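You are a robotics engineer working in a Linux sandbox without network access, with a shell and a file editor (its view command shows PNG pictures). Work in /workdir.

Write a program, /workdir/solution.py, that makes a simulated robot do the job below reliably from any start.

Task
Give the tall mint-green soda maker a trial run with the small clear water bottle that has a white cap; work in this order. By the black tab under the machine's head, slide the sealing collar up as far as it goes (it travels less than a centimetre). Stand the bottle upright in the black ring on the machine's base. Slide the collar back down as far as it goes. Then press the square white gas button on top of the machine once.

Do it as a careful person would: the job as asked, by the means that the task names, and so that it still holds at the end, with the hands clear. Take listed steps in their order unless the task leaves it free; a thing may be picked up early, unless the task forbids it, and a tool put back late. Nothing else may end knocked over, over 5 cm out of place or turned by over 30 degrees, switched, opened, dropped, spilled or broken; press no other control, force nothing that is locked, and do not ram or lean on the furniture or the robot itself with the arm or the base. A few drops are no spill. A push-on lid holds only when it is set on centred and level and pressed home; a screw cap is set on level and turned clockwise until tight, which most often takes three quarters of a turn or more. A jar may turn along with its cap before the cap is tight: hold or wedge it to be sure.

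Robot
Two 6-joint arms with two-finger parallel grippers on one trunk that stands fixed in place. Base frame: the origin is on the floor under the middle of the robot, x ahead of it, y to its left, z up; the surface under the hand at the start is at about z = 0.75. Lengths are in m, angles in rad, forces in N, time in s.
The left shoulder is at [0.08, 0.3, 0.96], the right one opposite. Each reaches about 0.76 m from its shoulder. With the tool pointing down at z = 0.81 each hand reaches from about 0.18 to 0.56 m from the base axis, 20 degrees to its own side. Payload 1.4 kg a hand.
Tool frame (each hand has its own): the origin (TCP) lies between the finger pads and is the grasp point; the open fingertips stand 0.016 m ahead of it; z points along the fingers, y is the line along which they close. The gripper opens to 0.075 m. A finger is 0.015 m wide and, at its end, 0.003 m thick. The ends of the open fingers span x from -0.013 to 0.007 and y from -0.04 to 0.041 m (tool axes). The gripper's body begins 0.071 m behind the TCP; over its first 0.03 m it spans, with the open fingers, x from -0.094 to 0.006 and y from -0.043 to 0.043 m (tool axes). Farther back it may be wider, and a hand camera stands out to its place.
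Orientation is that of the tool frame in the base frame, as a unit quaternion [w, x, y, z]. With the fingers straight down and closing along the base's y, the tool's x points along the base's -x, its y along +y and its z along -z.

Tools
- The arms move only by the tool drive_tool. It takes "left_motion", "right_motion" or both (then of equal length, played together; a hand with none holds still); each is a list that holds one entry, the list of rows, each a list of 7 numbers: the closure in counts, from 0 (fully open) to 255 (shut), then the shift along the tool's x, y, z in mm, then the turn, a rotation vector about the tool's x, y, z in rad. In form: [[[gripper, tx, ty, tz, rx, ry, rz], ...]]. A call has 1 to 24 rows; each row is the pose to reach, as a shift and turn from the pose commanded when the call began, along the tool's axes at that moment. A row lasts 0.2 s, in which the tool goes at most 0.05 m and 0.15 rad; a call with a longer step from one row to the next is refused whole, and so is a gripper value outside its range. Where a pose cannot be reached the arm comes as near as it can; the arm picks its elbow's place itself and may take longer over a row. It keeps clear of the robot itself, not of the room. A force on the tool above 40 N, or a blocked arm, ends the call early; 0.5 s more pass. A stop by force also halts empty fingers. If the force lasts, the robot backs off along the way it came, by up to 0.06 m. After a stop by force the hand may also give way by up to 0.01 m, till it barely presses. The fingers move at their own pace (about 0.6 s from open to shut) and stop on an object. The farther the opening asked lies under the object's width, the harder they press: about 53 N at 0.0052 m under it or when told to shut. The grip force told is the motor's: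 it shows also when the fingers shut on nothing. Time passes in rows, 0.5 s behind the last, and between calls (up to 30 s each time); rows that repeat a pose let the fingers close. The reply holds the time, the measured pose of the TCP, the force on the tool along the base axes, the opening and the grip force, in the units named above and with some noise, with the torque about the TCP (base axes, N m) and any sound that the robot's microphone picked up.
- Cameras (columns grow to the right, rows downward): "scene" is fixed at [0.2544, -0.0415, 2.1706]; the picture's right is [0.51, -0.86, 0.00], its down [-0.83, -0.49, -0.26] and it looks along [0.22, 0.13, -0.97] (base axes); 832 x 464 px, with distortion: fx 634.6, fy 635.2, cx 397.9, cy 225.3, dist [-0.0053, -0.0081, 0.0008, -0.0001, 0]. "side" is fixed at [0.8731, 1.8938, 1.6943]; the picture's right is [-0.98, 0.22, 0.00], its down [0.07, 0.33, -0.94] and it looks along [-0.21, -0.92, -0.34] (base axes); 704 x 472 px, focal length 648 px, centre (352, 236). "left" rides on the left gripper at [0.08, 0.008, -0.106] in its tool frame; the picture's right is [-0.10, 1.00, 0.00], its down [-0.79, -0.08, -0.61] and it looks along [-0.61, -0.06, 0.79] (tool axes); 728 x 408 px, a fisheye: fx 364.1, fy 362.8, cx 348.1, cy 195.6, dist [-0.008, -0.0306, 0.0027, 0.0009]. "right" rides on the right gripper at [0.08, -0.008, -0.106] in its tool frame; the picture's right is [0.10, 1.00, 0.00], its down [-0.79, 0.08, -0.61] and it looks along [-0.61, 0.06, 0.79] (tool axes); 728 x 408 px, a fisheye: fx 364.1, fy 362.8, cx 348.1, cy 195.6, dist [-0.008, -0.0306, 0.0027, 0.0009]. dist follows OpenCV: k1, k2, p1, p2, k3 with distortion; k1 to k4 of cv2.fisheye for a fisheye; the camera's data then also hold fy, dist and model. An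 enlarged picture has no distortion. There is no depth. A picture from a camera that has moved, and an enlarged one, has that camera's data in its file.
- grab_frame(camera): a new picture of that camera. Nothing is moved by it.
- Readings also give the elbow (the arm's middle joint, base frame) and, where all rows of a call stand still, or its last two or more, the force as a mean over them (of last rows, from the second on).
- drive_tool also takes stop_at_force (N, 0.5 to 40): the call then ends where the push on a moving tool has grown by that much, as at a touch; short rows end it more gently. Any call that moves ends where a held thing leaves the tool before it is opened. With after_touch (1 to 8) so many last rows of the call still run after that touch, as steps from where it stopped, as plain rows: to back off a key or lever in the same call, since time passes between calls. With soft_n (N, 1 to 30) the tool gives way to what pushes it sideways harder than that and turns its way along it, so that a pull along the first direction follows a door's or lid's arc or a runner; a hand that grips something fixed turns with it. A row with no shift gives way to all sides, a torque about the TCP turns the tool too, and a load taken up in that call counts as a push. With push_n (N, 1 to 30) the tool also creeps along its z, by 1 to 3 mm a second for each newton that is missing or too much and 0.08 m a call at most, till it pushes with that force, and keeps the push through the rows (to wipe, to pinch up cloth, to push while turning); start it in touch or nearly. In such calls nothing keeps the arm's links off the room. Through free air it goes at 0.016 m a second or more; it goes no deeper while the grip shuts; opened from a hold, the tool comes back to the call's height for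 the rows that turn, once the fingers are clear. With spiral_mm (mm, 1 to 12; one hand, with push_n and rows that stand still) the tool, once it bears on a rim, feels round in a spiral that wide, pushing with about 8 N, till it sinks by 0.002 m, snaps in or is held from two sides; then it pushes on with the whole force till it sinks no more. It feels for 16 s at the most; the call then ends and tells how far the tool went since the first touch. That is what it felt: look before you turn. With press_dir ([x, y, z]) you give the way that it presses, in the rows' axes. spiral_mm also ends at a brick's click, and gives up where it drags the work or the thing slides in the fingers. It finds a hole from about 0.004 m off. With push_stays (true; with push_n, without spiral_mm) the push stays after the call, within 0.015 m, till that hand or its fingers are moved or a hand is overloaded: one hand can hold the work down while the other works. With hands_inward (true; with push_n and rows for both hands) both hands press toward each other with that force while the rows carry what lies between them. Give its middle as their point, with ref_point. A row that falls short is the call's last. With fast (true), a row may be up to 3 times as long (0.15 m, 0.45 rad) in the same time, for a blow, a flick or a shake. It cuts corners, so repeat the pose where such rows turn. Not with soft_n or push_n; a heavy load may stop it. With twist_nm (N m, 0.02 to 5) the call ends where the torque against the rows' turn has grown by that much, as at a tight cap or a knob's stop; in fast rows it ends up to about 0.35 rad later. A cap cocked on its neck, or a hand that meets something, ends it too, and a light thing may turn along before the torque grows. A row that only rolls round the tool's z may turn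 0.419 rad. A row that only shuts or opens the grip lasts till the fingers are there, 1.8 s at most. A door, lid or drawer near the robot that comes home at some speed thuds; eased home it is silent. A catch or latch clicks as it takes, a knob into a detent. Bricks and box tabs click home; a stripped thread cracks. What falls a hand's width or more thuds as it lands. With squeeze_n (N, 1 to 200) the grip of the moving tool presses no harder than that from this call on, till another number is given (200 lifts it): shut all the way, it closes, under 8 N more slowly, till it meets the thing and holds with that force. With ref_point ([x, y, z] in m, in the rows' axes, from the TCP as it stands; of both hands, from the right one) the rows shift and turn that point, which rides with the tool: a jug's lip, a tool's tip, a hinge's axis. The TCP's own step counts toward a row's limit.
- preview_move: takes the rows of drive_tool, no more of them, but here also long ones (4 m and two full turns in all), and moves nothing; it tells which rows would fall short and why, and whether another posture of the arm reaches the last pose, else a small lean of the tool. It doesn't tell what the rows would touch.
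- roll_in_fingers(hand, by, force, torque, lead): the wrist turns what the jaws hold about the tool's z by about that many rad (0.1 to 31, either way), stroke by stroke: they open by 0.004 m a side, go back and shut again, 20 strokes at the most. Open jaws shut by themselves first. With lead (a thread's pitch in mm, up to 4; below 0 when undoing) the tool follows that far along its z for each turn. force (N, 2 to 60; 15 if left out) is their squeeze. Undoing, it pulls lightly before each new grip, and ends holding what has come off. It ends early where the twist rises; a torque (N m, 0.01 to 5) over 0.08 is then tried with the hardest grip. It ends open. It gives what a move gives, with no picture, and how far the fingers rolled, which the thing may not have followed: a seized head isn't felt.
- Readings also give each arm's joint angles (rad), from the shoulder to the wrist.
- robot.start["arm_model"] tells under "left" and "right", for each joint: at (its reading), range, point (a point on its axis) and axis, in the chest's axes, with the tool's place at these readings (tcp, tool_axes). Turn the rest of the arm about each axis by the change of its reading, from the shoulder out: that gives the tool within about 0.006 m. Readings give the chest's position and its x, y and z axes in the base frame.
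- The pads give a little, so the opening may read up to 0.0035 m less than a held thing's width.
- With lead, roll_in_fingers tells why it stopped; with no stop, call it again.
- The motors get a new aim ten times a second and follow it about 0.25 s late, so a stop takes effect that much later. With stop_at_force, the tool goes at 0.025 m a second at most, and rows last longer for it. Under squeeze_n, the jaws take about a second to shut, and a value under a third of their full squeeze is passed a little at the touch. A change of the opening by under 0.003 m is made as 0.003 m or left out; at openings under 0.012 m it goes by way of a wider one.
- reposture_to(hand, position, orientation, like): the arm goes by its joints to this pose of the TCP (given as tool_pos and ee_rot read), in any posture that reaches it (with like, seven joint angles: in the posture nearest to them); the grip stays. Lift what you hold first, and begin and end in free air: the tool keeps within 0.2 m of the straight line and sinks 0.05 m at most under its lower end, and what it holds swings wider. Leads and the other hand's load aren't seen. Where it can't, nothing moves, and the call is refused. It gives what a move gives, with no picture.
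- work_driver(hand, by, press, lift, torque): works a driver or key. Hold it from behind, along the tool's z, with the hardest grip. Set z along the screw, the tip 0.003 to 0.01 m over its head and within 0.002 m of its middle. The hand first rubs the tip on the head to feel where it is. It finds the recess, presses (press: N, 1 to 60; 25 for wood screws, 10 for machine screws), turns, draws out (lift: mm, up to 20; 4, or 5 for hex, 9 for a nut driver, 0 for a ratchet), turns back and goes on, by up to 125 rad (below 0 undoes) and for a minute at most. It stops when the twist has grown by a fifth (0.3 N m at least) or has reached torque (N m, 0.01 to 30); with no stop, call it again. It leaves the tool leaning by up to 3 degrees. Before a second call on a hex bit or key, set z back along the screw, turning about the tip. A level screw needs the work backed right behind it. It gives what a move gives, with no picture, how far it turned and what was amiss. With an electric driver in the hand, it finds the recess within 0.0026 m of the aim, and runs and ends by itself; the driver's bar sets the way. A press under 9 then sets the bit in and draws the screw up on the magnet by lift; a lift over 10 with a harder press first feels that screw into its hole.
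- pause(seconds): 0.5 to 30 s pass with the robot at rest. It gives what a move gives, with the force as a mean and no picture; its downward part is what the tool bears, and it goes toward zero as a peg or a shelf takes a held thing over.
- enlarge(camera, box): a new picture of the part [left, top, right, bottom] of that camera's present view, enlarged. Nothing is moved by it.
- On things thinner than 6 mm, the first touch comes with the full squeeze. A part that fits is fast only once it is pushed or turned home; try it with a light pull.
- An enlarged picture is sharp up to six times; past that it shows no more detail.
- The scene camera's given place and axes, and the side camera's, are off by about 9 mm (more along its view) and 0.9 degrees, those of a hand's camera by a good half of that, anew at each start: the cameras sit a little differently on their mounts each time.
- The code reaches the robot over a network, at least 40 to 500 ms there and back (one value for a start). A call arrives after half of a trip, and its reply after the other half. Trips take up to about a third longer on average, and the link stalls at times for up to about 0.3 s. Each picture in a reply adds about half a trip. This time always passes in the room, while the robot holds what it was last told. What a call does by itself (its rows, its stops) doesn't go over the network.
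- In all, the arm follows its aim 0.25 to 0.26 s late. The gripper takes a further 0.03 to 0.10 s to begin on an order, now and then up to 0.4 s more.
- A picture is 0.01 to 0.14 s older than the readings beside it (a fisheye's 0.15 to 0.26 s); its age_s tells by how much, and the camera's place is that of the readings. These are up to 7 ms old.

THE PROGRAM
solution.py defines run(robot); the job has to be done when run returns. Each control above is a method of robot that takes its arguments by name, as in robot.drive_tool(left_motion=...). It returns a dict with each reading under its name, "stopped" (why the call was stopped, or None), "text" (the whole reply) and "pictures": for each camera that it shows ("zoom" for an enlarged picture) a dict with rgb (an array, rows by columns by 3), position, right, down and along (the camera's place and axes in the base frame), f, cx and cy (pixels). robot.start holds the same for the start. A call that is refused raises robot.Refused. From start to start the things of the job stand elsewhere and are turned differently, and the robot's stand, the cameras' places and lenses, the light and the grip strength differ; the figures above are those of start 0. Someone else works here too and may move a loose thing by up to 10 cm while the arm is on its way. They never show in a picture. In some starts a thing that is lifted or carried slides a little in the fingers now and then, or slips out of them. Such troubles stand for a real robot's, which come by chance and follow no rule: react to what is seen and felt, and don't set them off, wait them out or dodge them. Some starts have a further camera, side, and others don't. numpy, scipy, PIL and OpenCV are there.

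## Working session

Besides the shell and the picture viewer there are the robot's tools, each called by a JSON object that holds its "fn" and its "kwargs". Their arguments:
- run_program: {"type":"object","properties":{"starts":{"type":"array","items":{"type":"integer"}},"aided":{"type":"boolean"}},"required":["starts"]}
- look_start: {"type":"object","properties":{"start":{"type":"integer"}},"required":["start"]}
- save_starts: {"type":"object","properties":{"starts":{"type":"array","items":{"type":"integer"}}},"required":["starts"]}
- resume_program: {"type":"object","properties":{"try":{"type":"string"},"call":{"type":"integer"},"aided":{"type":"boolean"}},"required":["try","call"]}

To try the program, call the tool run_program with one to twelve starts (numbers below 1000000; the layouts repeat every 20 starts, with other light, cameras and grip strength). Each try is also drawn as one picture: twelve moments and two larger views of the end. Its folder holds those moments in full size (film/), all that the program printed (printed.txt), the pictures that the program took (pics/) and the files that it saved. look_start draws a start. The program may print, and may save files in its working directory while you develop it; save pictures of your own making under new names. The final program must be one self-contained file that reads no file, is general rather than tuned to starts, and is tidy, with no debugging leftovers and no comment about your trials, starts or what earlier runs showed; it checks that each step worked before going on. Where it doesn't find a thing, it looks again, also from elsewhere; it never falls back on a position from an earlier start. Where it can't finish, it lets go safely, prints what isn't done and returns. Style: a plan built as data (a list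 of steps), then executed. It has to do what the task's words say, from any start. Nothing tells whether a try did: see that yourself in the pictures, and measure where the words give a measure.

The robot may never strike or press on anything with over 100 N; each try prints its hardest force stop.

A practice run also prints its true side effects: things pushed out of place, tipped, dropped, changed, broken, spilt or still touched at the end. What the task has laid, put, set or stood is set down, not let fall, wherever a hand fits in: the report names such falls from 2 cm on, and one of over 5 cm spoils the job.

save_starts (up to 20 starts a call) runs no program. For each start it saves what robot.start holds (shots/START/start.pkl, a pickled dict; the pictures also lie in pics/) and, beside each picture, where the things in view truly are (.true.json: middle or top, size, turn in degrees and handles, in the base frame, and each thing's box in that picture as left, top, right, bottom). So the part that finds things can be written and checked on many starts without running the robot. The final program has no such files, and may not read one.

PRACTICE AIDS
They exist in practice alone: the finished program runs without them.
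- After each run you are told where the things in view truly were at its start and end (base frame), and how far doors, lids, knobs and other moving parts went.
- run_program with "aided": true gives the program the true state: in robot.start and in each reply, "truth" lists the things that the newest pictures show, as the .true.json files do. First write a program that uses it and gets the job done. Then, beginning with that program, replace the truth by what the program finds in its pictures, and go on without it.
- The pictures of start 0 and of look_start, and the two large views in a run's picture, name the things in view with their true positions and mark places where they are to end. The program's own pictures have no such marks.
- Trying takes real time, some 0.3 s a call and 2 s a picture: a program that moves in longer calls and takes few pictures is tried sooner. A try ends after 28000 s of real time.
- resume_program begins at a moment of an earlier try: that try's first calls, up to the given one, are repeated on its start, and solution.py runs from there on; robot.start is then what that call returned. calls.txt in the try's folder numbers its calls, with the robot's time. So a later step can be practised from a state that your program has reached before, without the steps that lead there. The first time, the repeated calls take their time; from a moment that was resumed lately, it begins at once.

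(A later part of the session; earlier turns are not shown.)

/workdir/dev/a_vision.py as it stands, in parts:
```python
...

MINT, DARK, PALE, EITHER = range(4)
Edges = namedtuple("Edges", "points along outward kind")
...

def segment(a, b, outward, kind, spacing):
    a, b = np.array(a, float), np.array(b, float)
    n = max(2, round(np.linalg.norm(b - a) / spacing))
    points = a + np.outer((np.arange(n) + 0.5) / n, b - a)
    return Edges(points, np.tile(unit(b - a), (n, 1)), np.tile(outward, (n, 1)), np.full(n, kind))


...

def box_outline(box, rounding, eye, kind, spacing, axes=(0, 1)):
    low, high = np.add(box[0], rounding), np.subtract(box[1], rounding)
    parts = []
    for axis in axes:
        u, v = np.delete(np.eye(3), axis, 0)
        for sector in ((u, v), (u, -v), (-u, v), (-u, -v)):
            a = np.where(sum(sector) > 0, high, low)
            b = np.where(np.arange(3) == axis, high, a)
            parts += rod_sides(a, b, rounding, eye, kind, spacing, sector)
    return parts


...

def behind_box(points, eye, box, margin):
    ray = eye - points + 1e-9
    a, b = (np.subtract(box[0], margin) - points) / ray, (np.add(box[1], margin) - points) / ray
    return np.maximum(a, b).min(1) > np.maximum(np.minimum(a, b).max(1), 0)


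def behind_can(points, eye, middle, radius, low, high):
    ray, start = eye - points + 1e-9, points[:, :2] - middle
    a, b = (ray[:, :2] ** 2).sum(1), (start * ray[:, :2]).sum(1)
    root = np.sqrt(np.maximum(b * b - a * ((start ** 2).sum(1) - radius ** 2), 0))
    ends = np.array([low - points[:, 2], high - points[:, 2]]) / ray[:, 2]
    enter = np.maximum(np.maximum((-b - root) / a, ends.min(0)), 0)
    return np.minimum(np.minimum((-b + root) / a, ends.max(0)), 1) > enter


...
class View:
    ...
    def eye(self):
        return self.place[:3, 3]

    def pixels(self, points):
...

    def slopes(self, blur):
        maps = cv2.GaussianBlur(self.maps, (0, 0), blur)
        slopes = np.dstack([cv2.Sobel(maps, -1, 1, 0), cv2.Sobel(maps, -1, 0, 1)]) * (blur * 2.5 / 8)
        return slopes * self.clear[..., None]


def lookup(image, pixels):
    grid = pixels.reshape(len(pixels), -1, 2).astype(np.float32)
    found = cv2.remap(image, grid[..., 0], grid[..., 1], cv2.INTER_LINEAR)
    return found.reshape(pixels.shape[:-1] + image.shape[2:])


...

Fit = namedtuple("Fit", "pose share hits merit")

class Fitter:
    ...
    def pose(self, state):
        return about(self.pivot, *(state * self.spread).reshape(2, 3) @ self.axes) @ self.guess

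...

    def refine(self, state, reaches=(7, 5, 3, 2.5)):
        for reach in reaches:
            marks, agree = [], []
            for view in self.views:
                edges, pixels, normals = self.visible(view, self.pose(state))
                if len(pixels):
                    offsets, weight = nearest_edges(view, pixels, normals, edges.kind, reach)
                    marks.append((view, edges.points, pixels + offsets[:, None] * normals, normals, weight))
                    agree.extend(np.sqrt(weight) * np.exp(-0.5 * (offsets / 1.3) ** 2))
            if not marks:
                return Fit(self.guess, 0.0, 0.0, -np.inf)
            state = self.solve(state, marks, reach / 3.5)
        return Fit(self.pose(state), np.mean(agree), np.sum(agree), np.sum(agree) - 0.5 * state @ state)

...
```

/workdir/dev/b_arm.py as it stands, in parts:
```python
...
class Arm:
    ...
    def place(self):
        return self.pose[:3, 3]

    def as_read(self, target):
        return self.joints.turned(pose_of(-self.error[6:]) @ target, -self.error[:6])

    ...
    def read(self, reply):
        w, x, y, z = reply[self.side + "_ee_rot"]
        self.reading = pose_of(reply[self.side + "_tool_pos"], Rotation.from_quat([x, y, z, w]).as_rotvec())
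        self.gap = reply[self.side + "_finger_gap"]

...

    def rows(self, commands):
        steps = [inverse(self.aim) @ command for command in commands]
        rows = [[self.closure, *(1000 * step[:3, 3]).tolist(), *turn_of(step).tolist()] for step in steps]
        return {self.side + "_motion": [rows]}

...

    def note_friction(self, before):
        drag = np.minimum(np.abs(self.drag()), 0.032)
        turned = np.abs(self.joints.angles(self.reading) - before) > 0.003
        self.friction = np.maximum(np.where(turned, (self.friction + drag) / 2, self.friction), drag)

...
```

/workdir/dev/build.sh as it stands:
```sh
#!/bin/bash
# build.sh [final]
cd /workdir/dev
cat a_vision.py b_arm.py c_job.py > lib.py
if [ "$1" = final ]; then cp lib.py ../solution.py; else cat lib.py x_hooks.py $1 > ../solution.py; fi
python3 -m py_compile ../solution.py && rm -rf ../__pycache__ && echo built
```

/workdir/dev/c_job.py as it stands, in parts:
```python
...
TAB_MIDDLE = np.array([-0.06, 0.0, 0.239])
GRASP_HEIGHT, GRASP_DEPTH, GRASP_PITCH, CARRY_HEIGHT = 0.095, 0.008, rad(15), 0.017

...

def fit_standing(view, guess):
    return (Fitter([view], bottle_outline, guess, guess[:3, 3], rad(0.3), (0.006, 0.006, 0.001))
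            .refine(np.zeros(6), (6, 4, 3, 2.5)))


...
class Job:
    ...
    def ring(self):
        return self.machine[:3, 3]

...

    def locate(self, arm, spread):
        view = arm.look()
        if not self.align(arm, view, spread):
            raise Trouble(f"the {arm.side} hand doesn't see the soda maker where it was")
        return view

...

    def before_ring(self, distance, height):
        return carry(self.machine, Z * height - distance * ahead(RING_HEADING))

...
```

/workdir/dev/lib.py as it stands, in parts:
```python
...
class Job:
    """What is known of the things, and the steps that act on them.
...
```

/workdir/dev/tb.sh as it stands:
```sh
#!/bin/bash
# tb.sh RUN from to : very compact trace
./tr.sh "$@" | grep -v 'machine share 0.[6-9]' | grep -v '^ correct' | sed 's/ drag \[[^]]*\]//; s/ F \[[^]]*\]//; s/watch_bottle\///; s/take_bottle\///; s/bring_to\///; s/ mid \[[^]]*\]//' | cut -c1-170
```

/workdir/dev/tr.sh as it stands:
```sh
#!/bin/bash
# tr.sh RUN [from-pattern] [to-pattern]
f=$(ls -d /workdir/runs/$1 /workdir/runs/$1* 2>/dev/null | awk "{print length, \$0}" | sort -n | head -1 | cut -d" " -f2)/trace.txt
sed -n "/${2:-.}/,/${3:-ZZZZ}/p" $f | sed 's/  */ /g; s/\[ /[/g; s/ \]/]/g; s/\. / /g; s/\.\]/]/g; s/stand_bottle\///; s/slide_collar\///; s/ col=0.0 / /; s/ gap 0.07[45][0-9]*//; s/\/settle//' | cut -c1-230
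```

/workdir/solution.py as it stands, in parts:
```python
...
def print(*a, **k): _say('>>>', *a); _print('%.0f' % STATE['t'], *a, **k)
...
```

```bash
cd /workdir/dev && python3 - <<'E'
def rep(s,a,b):
    assert s.count(a)==1,(s.count(a),a)
    return s.replace(a,b)
def doc(s,head,text):
    i=s.index(head); assert s.count(head)==1,head
    j=s.index('\n',i)+1; ind=' '*(len(head)-len(head.lstrip())+4)
    assert not s[j:].lstrip().startswith('"""'),head
    return s[:j]+ind+'"""'+text+'"""\n'+s[j:]
a=open('a_vision.py').read()
for h,t in [('def segment(','Points along a straight edge.'),
 ('def box_outline(','The outline of a box with rounded edges, for its edges along some axes.'),
 ('def behind_box(','Which points a box hides from an eye.'),
 ('def behind_can(','Which points an upright cylinder hides from an eye.'),
 ('def lookup(',"An image's values at fractional pixels."),
 ('    def slopes(','How fast the maps change along the columns and the rows.'),
 ('    def refine(','Draws the outline onto the edges near it, looking less far each time.')]: a=doc(a,h,t)
a=rep(a,'Fit = namedtuple(','# share and hits: what part of the outline lies on edges, and how many of its points.\nFit = namedtuple(')
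a=rep(a,'MINT, DARK, PALE, EITHER = range(4)','# Kinds of edge, by how the inside differs from the outside.\nMINT, DARK, PALE, EITHER = range(4)')
open('a_vision.py','w').write(a)
b=open('b_arm.py').read()
for h,t in [('    def as_read(','What the readings would be at a true pose.'),
 ('    def note_friction(',"Learns each joint's friction from how far it trails after a move."),
 ('    def rows(','The motion argument of a control, for some commanded poses.')]: b=doc(b,h,t)
open('b_arm.py','w').write(b)
c=open('c_job.py').read()
for h,t in [('def fit_standing(','Fits the upright bottle near a guessed place.'),
 ('    def locate(','Looks at the machine with a hand, to tell where that hand truly is.'),
 ('    def before_ring(','A place on the line along which the bottle goes into the ring.')]: c=doc(c,h,t)
c=rep(c,'GRASP_HEIGHT, GRASP_DEPTH, GRASP_PITCH, CARRY_HEIGHT =',"\n# Where the hand takes the bottle, and how high over the machine's base it carries it.\nGRASP_HEIGHT, GRASP_DEPTH, GRASP_PITCH, CARRY_HEIGHT =")
open('c_job.py','w').write(c)
E
./build.sh final && awk 'length>120{print FILENAME": "FNR": "length}' ../solution.py; wc -l ../solution.py; grep -nE 'open\(|pickle|truth|import |print\(' ../solution.py; python3 - <<'E'
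import ast,re
s=open('/workdir/solution.py').read(); t=ast.parse(s)
names=[n.name for n in ast.walk(t) if isinstance(n,(ast.FunctionDef,ast.ClassDef))]+[x.id for n in t.body if isinstance(n,ast.Assign) for g in n.targets for x in ast.walk(g) if isinstance(x,ast.Name)]
print('unused:',[n for n in names if len(re.findall(r'\b'+n+r'\b',s))<2])
E
sed -n '/^class Job/,/# -* the collar/p;/def stands_in_ring/,$p' ../solution.py | sed -n '62,200p'
```

```text
built
1298 ../solution.py
7:from collections import namedtuple
8:from itertools import chain, product
10:import cv2
11:import numpy as np
12:from scipy.spatial.transform import Rotation
700:            print(f"The {self.side} arm goes on from where it stopped.")
1251:            print(f"Trouble: {trouble}.")
1286:            print("The hands don't get back to rest.")
1296:            print("Not done:", "; ".join(step.name for step in PLAN[number:]))
1298:        print("Done:", step.name)
unused: []
            return False
        arm.correct(self.machine @ inverse(fit.pose), view)
        return True

    def locate(self, arm, spread):
        """Looks at the machine with a hand, to tell where that hand truly is."""
        view = arm.look()
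        if not self.align(arm, view, spread):
            raise Trouble(f"the {arm.side} hand doesn't see the soda maker where it was")
        return view

    # ------------------------------------------------------------ pushing

    def push_home(self, arm, sign, clicks, holder=None):
        """Pushes up or down, harder and harder, until there are more clicks than so many.

        A click can go unheard, so a push that has used all the force allowed is home too.
        """
        arm.brace()
        for force in range(3, MOST_PUSH, 2):
            clicked = self.clicks > clicks
            if holder and force - 6 > -holder.load:
                holder.push(6 - force)
            if force < FIRM_PUSH:
                arm.push(sign * force)
            if clicked or force >= FIRM_PUSH and not self.attempt(arm.push, sign * force):
                return

    # ------------------------------------------------------------ the collar
    def stands_in_ring(self):
        self.watch_bottle()
        return self.off_centre() < 0.007 and lean_of(self.bottle) < rad(2.5)

    def let_go(self):
        """Opens the right hand and draws it back from the bottle."""
        pose, self.held = self.right.pose, None
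        self.right.exits = [(FULL_GAP, backed(pose, 0.07)), (FULL_GAP, backed(pose, 0.12, 0.03))]
        self.right.leave()

    def stand_bottle(self):
        """Carries the bottle low over the table and into the ring, while the left hand watches."""
        self.find_bottle()
        near = self.off_centre() < GATE / 2
        self.turn_watch(self.before_ring(0 if near else GATE, 0))
        if near and self.stands_in_ring():
            return
        heading, pitch, place = self.plan_grasp()
        self.take_bottle(heading, pitch)
        self.lift()
        if not near:
            self.right.travel(self.holding(place, self.before_ring(GATE, CARRY_HEIGHT)), step=0.01)
            self.bring_to(place, self.before_ring(GATE, CARRY_HEIGHT), 0.015)
            self.turn_watch(self.ring)
        for again in range(3):
            if again:
                self.lift()
            self.bring_to(place, self.before_ring(0, CARRY_HEIGHT), 0.004)
            self.lower(place, self.ring)
            self.watch_bottle()
            if self.off_centre() < 0.005 and self.bottle[2, 3] < self.ring[2] + 0.004:
                break
        self.let_go()
        if not self.stands_in_ring():
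            raise Trouble("the bottle doesn't stand in the middle of the ring")

    def set_bottle_down(self):
        """Stands the held bottle where it is safe: in the ring if it is there, else on the table."""
        pose, foot = self.right.pose, self.held_foot(0)
        if np.linalg.norm(foot - self.ring) > 0.015:
            if self.off_base(foot) < BOTTLE_RADIUS + 0.01:
                self.lift()
                foot = self.before_ring(GATE, CARRY_HEIGHT)
                self.right.travel(self.holding(pose, foot), step=0.01)
            foot[2] = TABLE_Z
        self.lower(pose, foot)

    # ------------------------------------------------------------ the button

    def press_button(self):
        """Presses the button with the tips of the shut left fingers, unless it has clicked already."""
        if self.clicks_before_button is None:
            self.clicks_before_button = self.clicks
        if self.clicks > self.clicks_before_button:
            return
        left, heading = self.left, rad(-30)
        top = np.array([0.008, 0.0, BUTTON[1][2]]) - 0.016 * ahead(heading)
        touch = self.machine @ sideways(top + Z * 0.011, heading, rad(23))
        left.travel(backed(touch, 0.16, 0.02), backed(touch, 0.1, 0.04))
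        left.exits = [(0.0, backed(touch, 0.16, 0.03))]
        self.locate(left, WIDE)
        left.grip(0.0, squeeze_n=30)
        left.nudge(backed(touch, 0.03, 0.03), 0.02)
        self.locate(left, FAIR)
        left.exits.insert(0, (0.0, backed(touch, 0.01, 0.03)))
        left.settle(backed(touch, 0, 0.02), 0.004)
        left.nudge(touch, 0.006)
        self.push_home(left, -1, self.clicks_before_button)
        if 0 < -left.load < BUTTON_PUSH:
            left.push(-BUTTON_PUSH)

    # ------------------------------------------------------------ between steps

    def attempt(self, action, *arguments):
        """Whether an action goes through; if not, tells why."""
        try:
            action(*arguments)
        except (Trouble, self.robot.Refused, np.linalg.LinAlgError) as trouble:
            print(f"Trouble: {trouble}.")
            return False
        return True

    def withdraw(self):
        """Sets down what is held and brings both hands to rest; False if one doesn't get there."""
        if self.held is not None:
            if self.grips_bottle():
                self.attempt(self.set_bottle_down)
            self.attempt(self.let_go)
        return any(all([self.attempt(self.right.leave), self.attempt(self.left.leave)]) for _ in range(4))

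    def survey(self):
        """Starts afresh from what the cameras show now."""
        for arm in self.arms:
            arm.forget()
        self.find_machine()


Step = namedtuple("Step", "name action arguments tries")

PLAN = [
    Step("find the soda maker", Job.find_machine, (), 2),
    Step("slide the collar up", Job.slide_collar, (COLLAR_TRAVEL,), 4),
    Step("stand the bottle in the ring", Job.stand_bottle, (), 8),
    Step("slide the collar down", Job.slide_collar, (0.0,), 4),
    Step("press the gas button", Job.press_button, (), 3),
]


def perform(job, step):
    """Tries a step until it is done; the hands come to rest after each try."""
```

```bash
cd /workdir/dev && cat > y_fake2.py <<'E'

# fake: a "slid down" alarm at the gate in the first try and over the ring in the second
_bt3, _N = Job.bring_to, [0]
def _bt4(self, near, foot, tolerance):
    _N[0] += 1
    if _N[0] in (1, 3): self.grasp_height -= 0.03
    _bt3(self, near, foot, tolerance)
Job.bring_to = _bt4
E
./build.sh y_fake2.py
```

```text
built
```

{"fn": "run_program", "kwargs": {"starts": [43], "aided": true}}

```text
start 43: the program ran to its end; ended at 547 s after 396 calls; force stops 0; side effects: none; picture: runs/019_start43/film.png
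truly, at the start (base frame, m): soda maker sealing collar middle [0.636, 0.13, 1.002], slid to 0.0075 (shut 0.0, open 0.008); spring water bottle middle [0.773, -0.056, 0.85], turned -130.0 degrees; soda maker stand top [0.65, 0.13, 0.764], turned -90.0 degrees; soda maker gas button middle [0.66, 0.13, 1.088], slid to -0.0 (shut 0.0, open 0.004); red napkin middle [0.5, -0.35, 0.752], its own corners [[0.576, -0.427, 0.751], [0.577, -0.42, 0.752], [0.571, -0.422, 0.753], [0.57, -0.423, 0.754]], 26% lying open; red napkin middle [0.499, 0.551, 0.75], its own corners [[0.655, 0.393, 0.751], [0.657, 0.694, 0.755], [0.353, 0.703, 0.751], [0.351, 0.401, 0.751]], 100% lying open; soda maker middle [0.7, 0.13, 0.922], turned -90.0 degrees; chewable vitamin tablet middle [0.77, 0.372, 0.757], turned 90.0 degrees; chewable vitamin tablet middle [0.77, 0.4, 0.757], turned 90.0 degrees; little tablet dish middle [0.77, 0.4, 0.756], turned 90.0 degrees; chewable vitamin tablet middle [0.77, 0.428, 0.757], turned 90.0 degrees
truly, at the end (base frame, m): soda maker sealing collar middle [0.636, 0.13, 1.002], slid to 0.0075 (shut 0.0, open 0.008); spring water bottle middle [0.653, 0.13, 0.864], turned -84.0 degrees; soda maker stand top [0.65, 0.13, 0.764], turned -90.0 degrees; soda maker gas button middle [0.66, 0.13, 1.089], slid to -0.0 (shut 0.0, open 0.004); red napkin middle [0.5, -0.35, 0.752], its own corners [[0.576, -0.427, 0.751], [0.577, -0.42, 0.752], [0.571, -0.422, 0.753], [0.57, -0.423, 0.754]], 26% lying open; red napkin middle [0.499, 0.551, 0.75], its own corners [[0.655, 0.393, 0.751], [0.657, 0.694, 0.755], [0.353, 0.703, 0.751], [0.351, 0.401, 0.751]], 100% lying open; soda maker middle [0.7, 0.13, 0.922], turned -90.0 degrees
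truly, parts that move: soda maker sealing collar slides from 0 (shut) to 8 (open) mm: 7.5 at the start, -0 to 7.5 on the way, 7.5 at the end; soda maker gas button slides from 0 (shut) to 4 (open) mm: -0 at the start, -0 to 4 on the way, -0 at the end; sunday pill box lid turns from 0 (shut) to 110 (open) degrees: -0 at the start, -0 to -0 on the way, -0 at the end; saturday pill box lid turns from 0 (shut) to 110 (open) degrees: -0 at the start, -0 to -0 on the way, -0 at the end; friday pill box lid turns from 0 (shut) to 110 (open) degrees: -0 at the start, -0 to -0 on the way, -0 at the end; radio volume knob turns from 0 (shut) to 270 (open) degrees: 0 at the start, 0 to 0 on the way, 0 at the end; radio tuning knob turns from 0 (shut) to 270 (open) degrees: 0 at the start, 0 to 0 on the way, 0 at the end; thursday pill box lid turns from 0 (shut) to 110 (open) degrees: -0 at the start, -0 to -0 on the way, -0 at the end
8 Done: find the soda maker
116 Done: slide the collar up
175 Trouble: the bottle has slid down in the fingers.
260 Trouble: the bottle has slid down in the fingers.
325 Trouble: the bottle has been moved.
445 Done: stand the bottle in the ring
502 Done: slide the collar down
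547 Done: press the gas button
```

```bash
cd /workdir/dev && ls && cat build.sh && ./tb.sh 019_start43 | tail -80
```

```text
a_vision.py
a_vision_v1.py
b_arm.py
b_arm_old.py
b_arm_v1.py
b_arm_v2.py
btn_t.py
build.sh
c_job.py
c_job_v1.py
c_job_v2.py
calib.pkl
calib.py
chk.py
close2_t.py
close3_t.py
close4_t.py
close_m.py
close_t.py
close_v.py
col.py
cover_t.py
dv.py
e1.py
e2.py
e3.py
e4.py
e5.py
e6.py
e7.py
fing.py
fric.py
inring_t.py
kin.py
lib.py
lib0.py
meas.py
model0.py
mont.py
obs2_t.py
obs3_t.py
obs4_t.py
obs5_t.py
obs_t.py
obs_t_h.py
plan_t.py
reach.py
recall_t.py
ring_t.py
rv.py
sc.py
show.py
stiff.py
tb.sh
tr.sh
vis0.py
x_hooks.py
y_fake.py
y_fake2.py
#!/bin/bash
# build.sh [final]
cd /workdir/dev
cat a_vision.py b_arm.py c_job.py > lib.py
if [ "$1" = final ]; then cp lib.py ../solution.py; else cat lib.py x_hooks.py $1 > ../solution.py; fi
python3 -m py_compile ../solution.py && rm -rf ../__pycache__ && echo built
#254 354 l turn_watch travel [-77.2 149.3 153.4] miss [-3 1.8 3.4] 0.7 B=[7 1 -0]/0
 view 44 l stands_in_ring/locate bottle share 0.61 hits 81 foot [8 1.1 -0.1] lean 0.1 B=[7 1 -0]/0
#259 361 r take_bottle travel [-180.8 -263.8 212.7] miss [1.5 -3.7 4.9] 1.0 B=[7 1 -0]/0
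 above 45 [(0.47, 0), (0.47, 0), (0.32, 96), (0.39, 38), (0.34, 37)]
#262 365 r take_bottle travel [-43.8 -91.3 141.8] miss [-0.5 -4.3 2.9] 0.6 B=[7 1 -0]/0
 above 46 [(0.47, 0), (0.47, 0), (0.32, 96), (0.34, 103), (0.39, 38)]
 view 47 r sight_bottle bottle share 0.59 hits 56 foot [1.3 -4.1 4.1] lean 0.4 B=[7 1 -0]/0
#266 369 r take_bottle nudge [-29.6 -55.5 111.4] miss [-0.1 2.1 2.5] 0.5 B=[7 1 -0]/0
#268 371 r take_bottle nudge [-30.5 -58.8 104.1] miss [-1 -1.1 -4.8] 0.7 B=[7 1 -0]/0
#270 374 r take_bottle nudge [-30.5 -59 106.9] miss [-1 -1.3 -2] 0.4 B=[7 1 -0]/0
 above 48 [(0.45, 0), (0.45, 0), (0.42, 91), (0.32, 96), (0.37, 94)]
 view 49 r sight_bottle bottle share 0.58 hits 62 foot [2.2 -11.1 -1.9] lean 0.6 B=[7 1 -0]/0
#274 378 r take_bottle nudge [-16.7 -39.8 111.7] miss [-1.7 0.3 2.8] 0.4 B=[7 1 -0]/0
#276 380 r take_bottle nudge [-14.5 -39.1 110.4] miss [0.4 1 1.5] 0.3 B=[7 1 -0]/0
#278 382 r take_bottle nudge [6.8 -3.9 110.2] miss [0.7 -0.1 1.3] 0.4 B=[7 1 -0]/0
#280 386 r take_bottle grip [4.7 -1.5 109.3] gap 0.059 B=[8 1 -0]/0
#282 389 r lift push [4.9 -0.8 112.6] load 5.0 rise 3.3 gap 0.059 B=[8 1 -0]/0
#284 391 r lift nudge [3.8 -2.9 115.8] miss [-0.9 -1.5 -10.6] 1.3 gap 0.059 B=[6 -1 1]/2
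#286 393 r lift nudge [5.7 -2.1 130.5] miss [0.9 -0.6 4.1] 0.6 gap 0.059 B=[8 0 17]/1
#288 395 r lift nudge [4.6 -1.8 128.7] miss [-0.1 -0.3 2.2] 0.1 gap 0.059 B=[8 1 16]/1
#290 398 r bring_to nudge [3.6 8.6 125.1] miss [0.4 -0.5 -1.3] 0.4 gap 0.059 B=[7 10 12]/1
 view 50 l locate bottle share 0.55 hits 73 foot [8 8.6 12] lean 0.6 B=[7 10 12]/1
#293 401 r bring_to nudge [-6.9 -2.5 118.6] miss [-2.2 -1.2 -11.5] 1.3 gap 0.059 B=[-7 2 4]/2
#295 403 r bring_to nudge [-5.5 -1.8 126.2] miss [-0.8 -0.5 -3.9] 0.3 gap 0.059 B=[-5 3 12]/1
#297 405 r bring_to nudge [-4.6 -1.6 131.3] miss [0.1 -0.3 1.2] 0.3 gap 0.059 B=[-4 3 17]/0
 view 51 l locate bottle share 0.59 hits 78 foot [-3.3 1.7 16.7] lean 0.5 B=[-4 3 17]/0
#300 409 r lower nudge [-1.6 -1.8 129.1] miss [0.2 2.3 8.5] 1.1 gap 0.059 B=[-1 3 17]/1
#302 411 r lower nudge [-2.1 -4.2 115.2] miss [-0.2 -0.1 -5.4] 0.5 gap 0.059 B=[-1 0 3]/0
#304 413 r lower nudge [0.4 -6.9 115.5] miss [2.2 -2.8 -5.1] 0.7 gap 0.059 B=[1 -2 2]/0
#306 415 r lower nudge [-3.1 -3.9 116.3] miss [-1.3 0.2 -4.3] 0.4 gap 0.059 B=[-1 -2 2]/0
#308 417 r lower nudge [-2.5 -3.6 122.1] miss [-0.7 0.5 1.5] 0.2 gap 0.059 B=[0 -2 8]/0
#310 421 r lower nudge [-0.2 -3.1 114.1] miss [1.7 1 3.5] 0.7 gap 0.059 B=[3 -1 1]/1
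#312 424 r lower push [-1.5 -2.3 109.8] load -1.0 rise -4.3 gap 0.059 B=[2 -1 -0]/1
 view 52 l locate bottle share 0.59 hits 77 foot [4 -0.1 0.1] lean 0.5 B=[2 -1 -0]/1
#315 427 r let_go/leave push [-1.6 -2 110.2] load 0.0 rise 0.4 gap 0.059 B=[2 -1 -0]/1
#317 430 r let_go/leave grip [-1.3 -2.5 110.1] B=[3 0 -0]/0
#319 433 r let_go/leave nudge [-41.4 -60.5 106.4] miss [-0.6 -0.3 -3.4] 0.9 B=[3 0 -0]/0
#321 436 r let_go/leave nudge [-69.5 -100.2 141.7] miss [-0.6 1.3 1.8] 0.3 B=[3 0 -0]/0
#323 440 r let_go/leave travel [-321.4 -429.5 270.9] miss [-0 2.2 -5.1] 0.8 B=[3 0 -0]/0
 view 53 l stands_in_ring/locate bottle share 0.58 hits 77 foot [3.3 0.1 0.2] lean 0.2 B=[3 0 -0]/0
#326 445 l withdraw/leave travel [-318.3 165.8 277.2] miss [2 -2.4 1.2] 0.8 B=[3 0 -0]/0
>>> Done: stand the bottle in the ring
#328 450 r face_tab travel [-158 -44.3 272.6] miss [2 -4.3 2.6] 0.5 B=[3 0 -0]/0
#332 454 r face_tab travel [-115.9 -12.7 242] miss [-2.1 -1.3 3] 0.2 B=[3 0 -0]/0
 collar 7.3 B=[3 0 -0]/0
#335 459 r slide_collar grip [-116.5 -9.2 241.7] gap 0.0354 B=[3 0 -0]/0
#337 461 r slide_collar nudge [-99.7 -8.2 249.2] miss [-0.6 0.1 2.9] 0.3 gap 0.0354 B=[3 0 -0]/0
#339 464 r slide_collar nudge [-60.3 -0.6 244.7] miss [-0.3 -0.6 -1.7] 0.2 gap 0.0354 B=[3 0 -0]/0
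#341 467 r slide_collar grip [-59.6 1.3 245.7] gap 0.0055 col=0.3 B=[3 0 -0]/0
#343 470 r push_home push [-59.9 2.2 245] load -3.0 rise -0.7 gap 0.0055 col=0.3 B=[3 0 -0]/0
#345 472 r push_home push [-60.3 2.6 243.7] load -5.0 rise -2.0 gap 0.0055 col=0.3 B=[3 0 -0]/0
#347 474 r push_home push [-60.2 3.2 242.5] load -7.0 rise -3.2 gap 0.0055 col=0.3 B=[3 0 -0]/0
#349 477 r push_home push [-60.5 3.5 241.6] load -9.0 rise -4.1 gap 0.0055 col=0.4 B=[3 0 -0]/0
 !! drive_tool ['heard: click']
#351 479 r push_home push [-60.5 3.9 233.4] load -11.0 rise -12.2 gap 0.0057 col=7.5 B=[3 0 -0]/0
#353 481 r push_home push [-60.6 4.2 231.9] load -13.0 rise -13.7 gap 0.0057 col=7.5 B=[3 0 -0]/0
#355 485 r slide_collar push [-61 3.1 238.9] load 0.0 rise 6.9 gap 0.0057 col=7.5 B=[3 0 -0]/0
#357 488 r slide_collar grip [-60.7 2.8 239.3] gap 0.0296 col=7.5 B=[3 0 -0]/0
#359 491 r slide_collar nudge [-113.5 -10 233.9] miss [1.1 -1 -5.1] 0.9 gap 0.0296 col=7.5 B=[3 0 -0]/0
#361 493 r slide_collar grip [-114 -10.6 235] col=7.5 B=[3 0 -0]/0
 collar -0.2 col=7.5 B=[3 0 -0]/0
#364 497 r withdraw/leave nudge [-161.2 -38.7 264.3] miss [-1.2 1.3 -5.7] 0.6 col=7.5 B=[3 0 -0]/0
#366 502 r withdraw/leave travel [-322.3 -431.8 275.9] miss [-0.9 -0.1 -0.1] 0.4 col=7.5 B=[3 0 -0]/0
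>>> Done: slide the collar down
#368 507 l press_button travel [-96.4 60 381.2] miss [-3.9 2 0.2] 0.7 col=7.5 B=[3 0 -0]/0
#371 514 l press_button grip [-91.6 54.8 382.3] gap 0.0 col=7.5 B=[3 0 -0]/0
#373 516 l press_button nudge [-31.3 22.6 371.9] miss [0.5 -0.4 0.9] 0.4 gap 0.0 col=7.5 B=[3 0 -0]/0
#376 520 l press_button nudge [-7 7.7 363.1] miss [-1.1 -0.3 2.1] 0.2 gap 0.0 col=7.5 B=[3 0 -0]/0
#378 522 l press_button nudge [-6.7 7.9 336.8] miss [-0.8 -0.1 -4.2] 1.0 gap 0.0 col=7.5 B=[3 0 -0]/0
#380 524 l press_button/push_home push [-8.6 9.4 330.9] load -3.0 rise -5.8 gap 0.0 col=7.5 btn=2.1 B=[3 0 -0]/0
 !! drive_tool ['heard: click']
#382 526 l press_button/push_home push [-8.9 9.5 328.1] load -5.0 rise -8.5 gap 0.0 col=7.5 btn=4.0 B=[3 0 -0]/0
#384 529 l press_button/push_home push [-8.6 9.9 327.2] load -7.0 rise -9.5 gap 0.0 col=7.5 btn=4.0 B=[3 0 -0]/0
#386 531 l press_button push [-8.7 10.1 326.6] load -9.0 rise -10.0 gap 0.0 col=7.5 btn=4.0 B=[3 0 -0]/0
#388 534 l withdraw/leave push [-7.3 9.4 332.5] load 0.0 rise 5.8 gap 0.0 col=7.5 btn=1.0 B=[3 0 -0]/0
#390 537 l withdraw/leave nudge [-14.1 12.5 365.7] miss [0.4 -0.5 -5.3] 1.1 gap 0.0 col=7.5 B=[3 0 -0]/0
#392 540 l withdraw/leave travel [-142 86 371.1] miss [2.4 -2 0.1] 0.4 gap 0.0 col=7.5 B=[3 0 -0]/0
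#394 544 l withdraw/leave travel [-317.5 168.9 277.8] miss [2.9 0.7 1.8] 0.6 gap 0.0 col=7.5 B=[3 0 -0]/0
#396 547 l withdraw/leave grip [-318.8 169 277.2] col=7.5 B=[3 0 -0]/0
>>> Done: press the gas button
```

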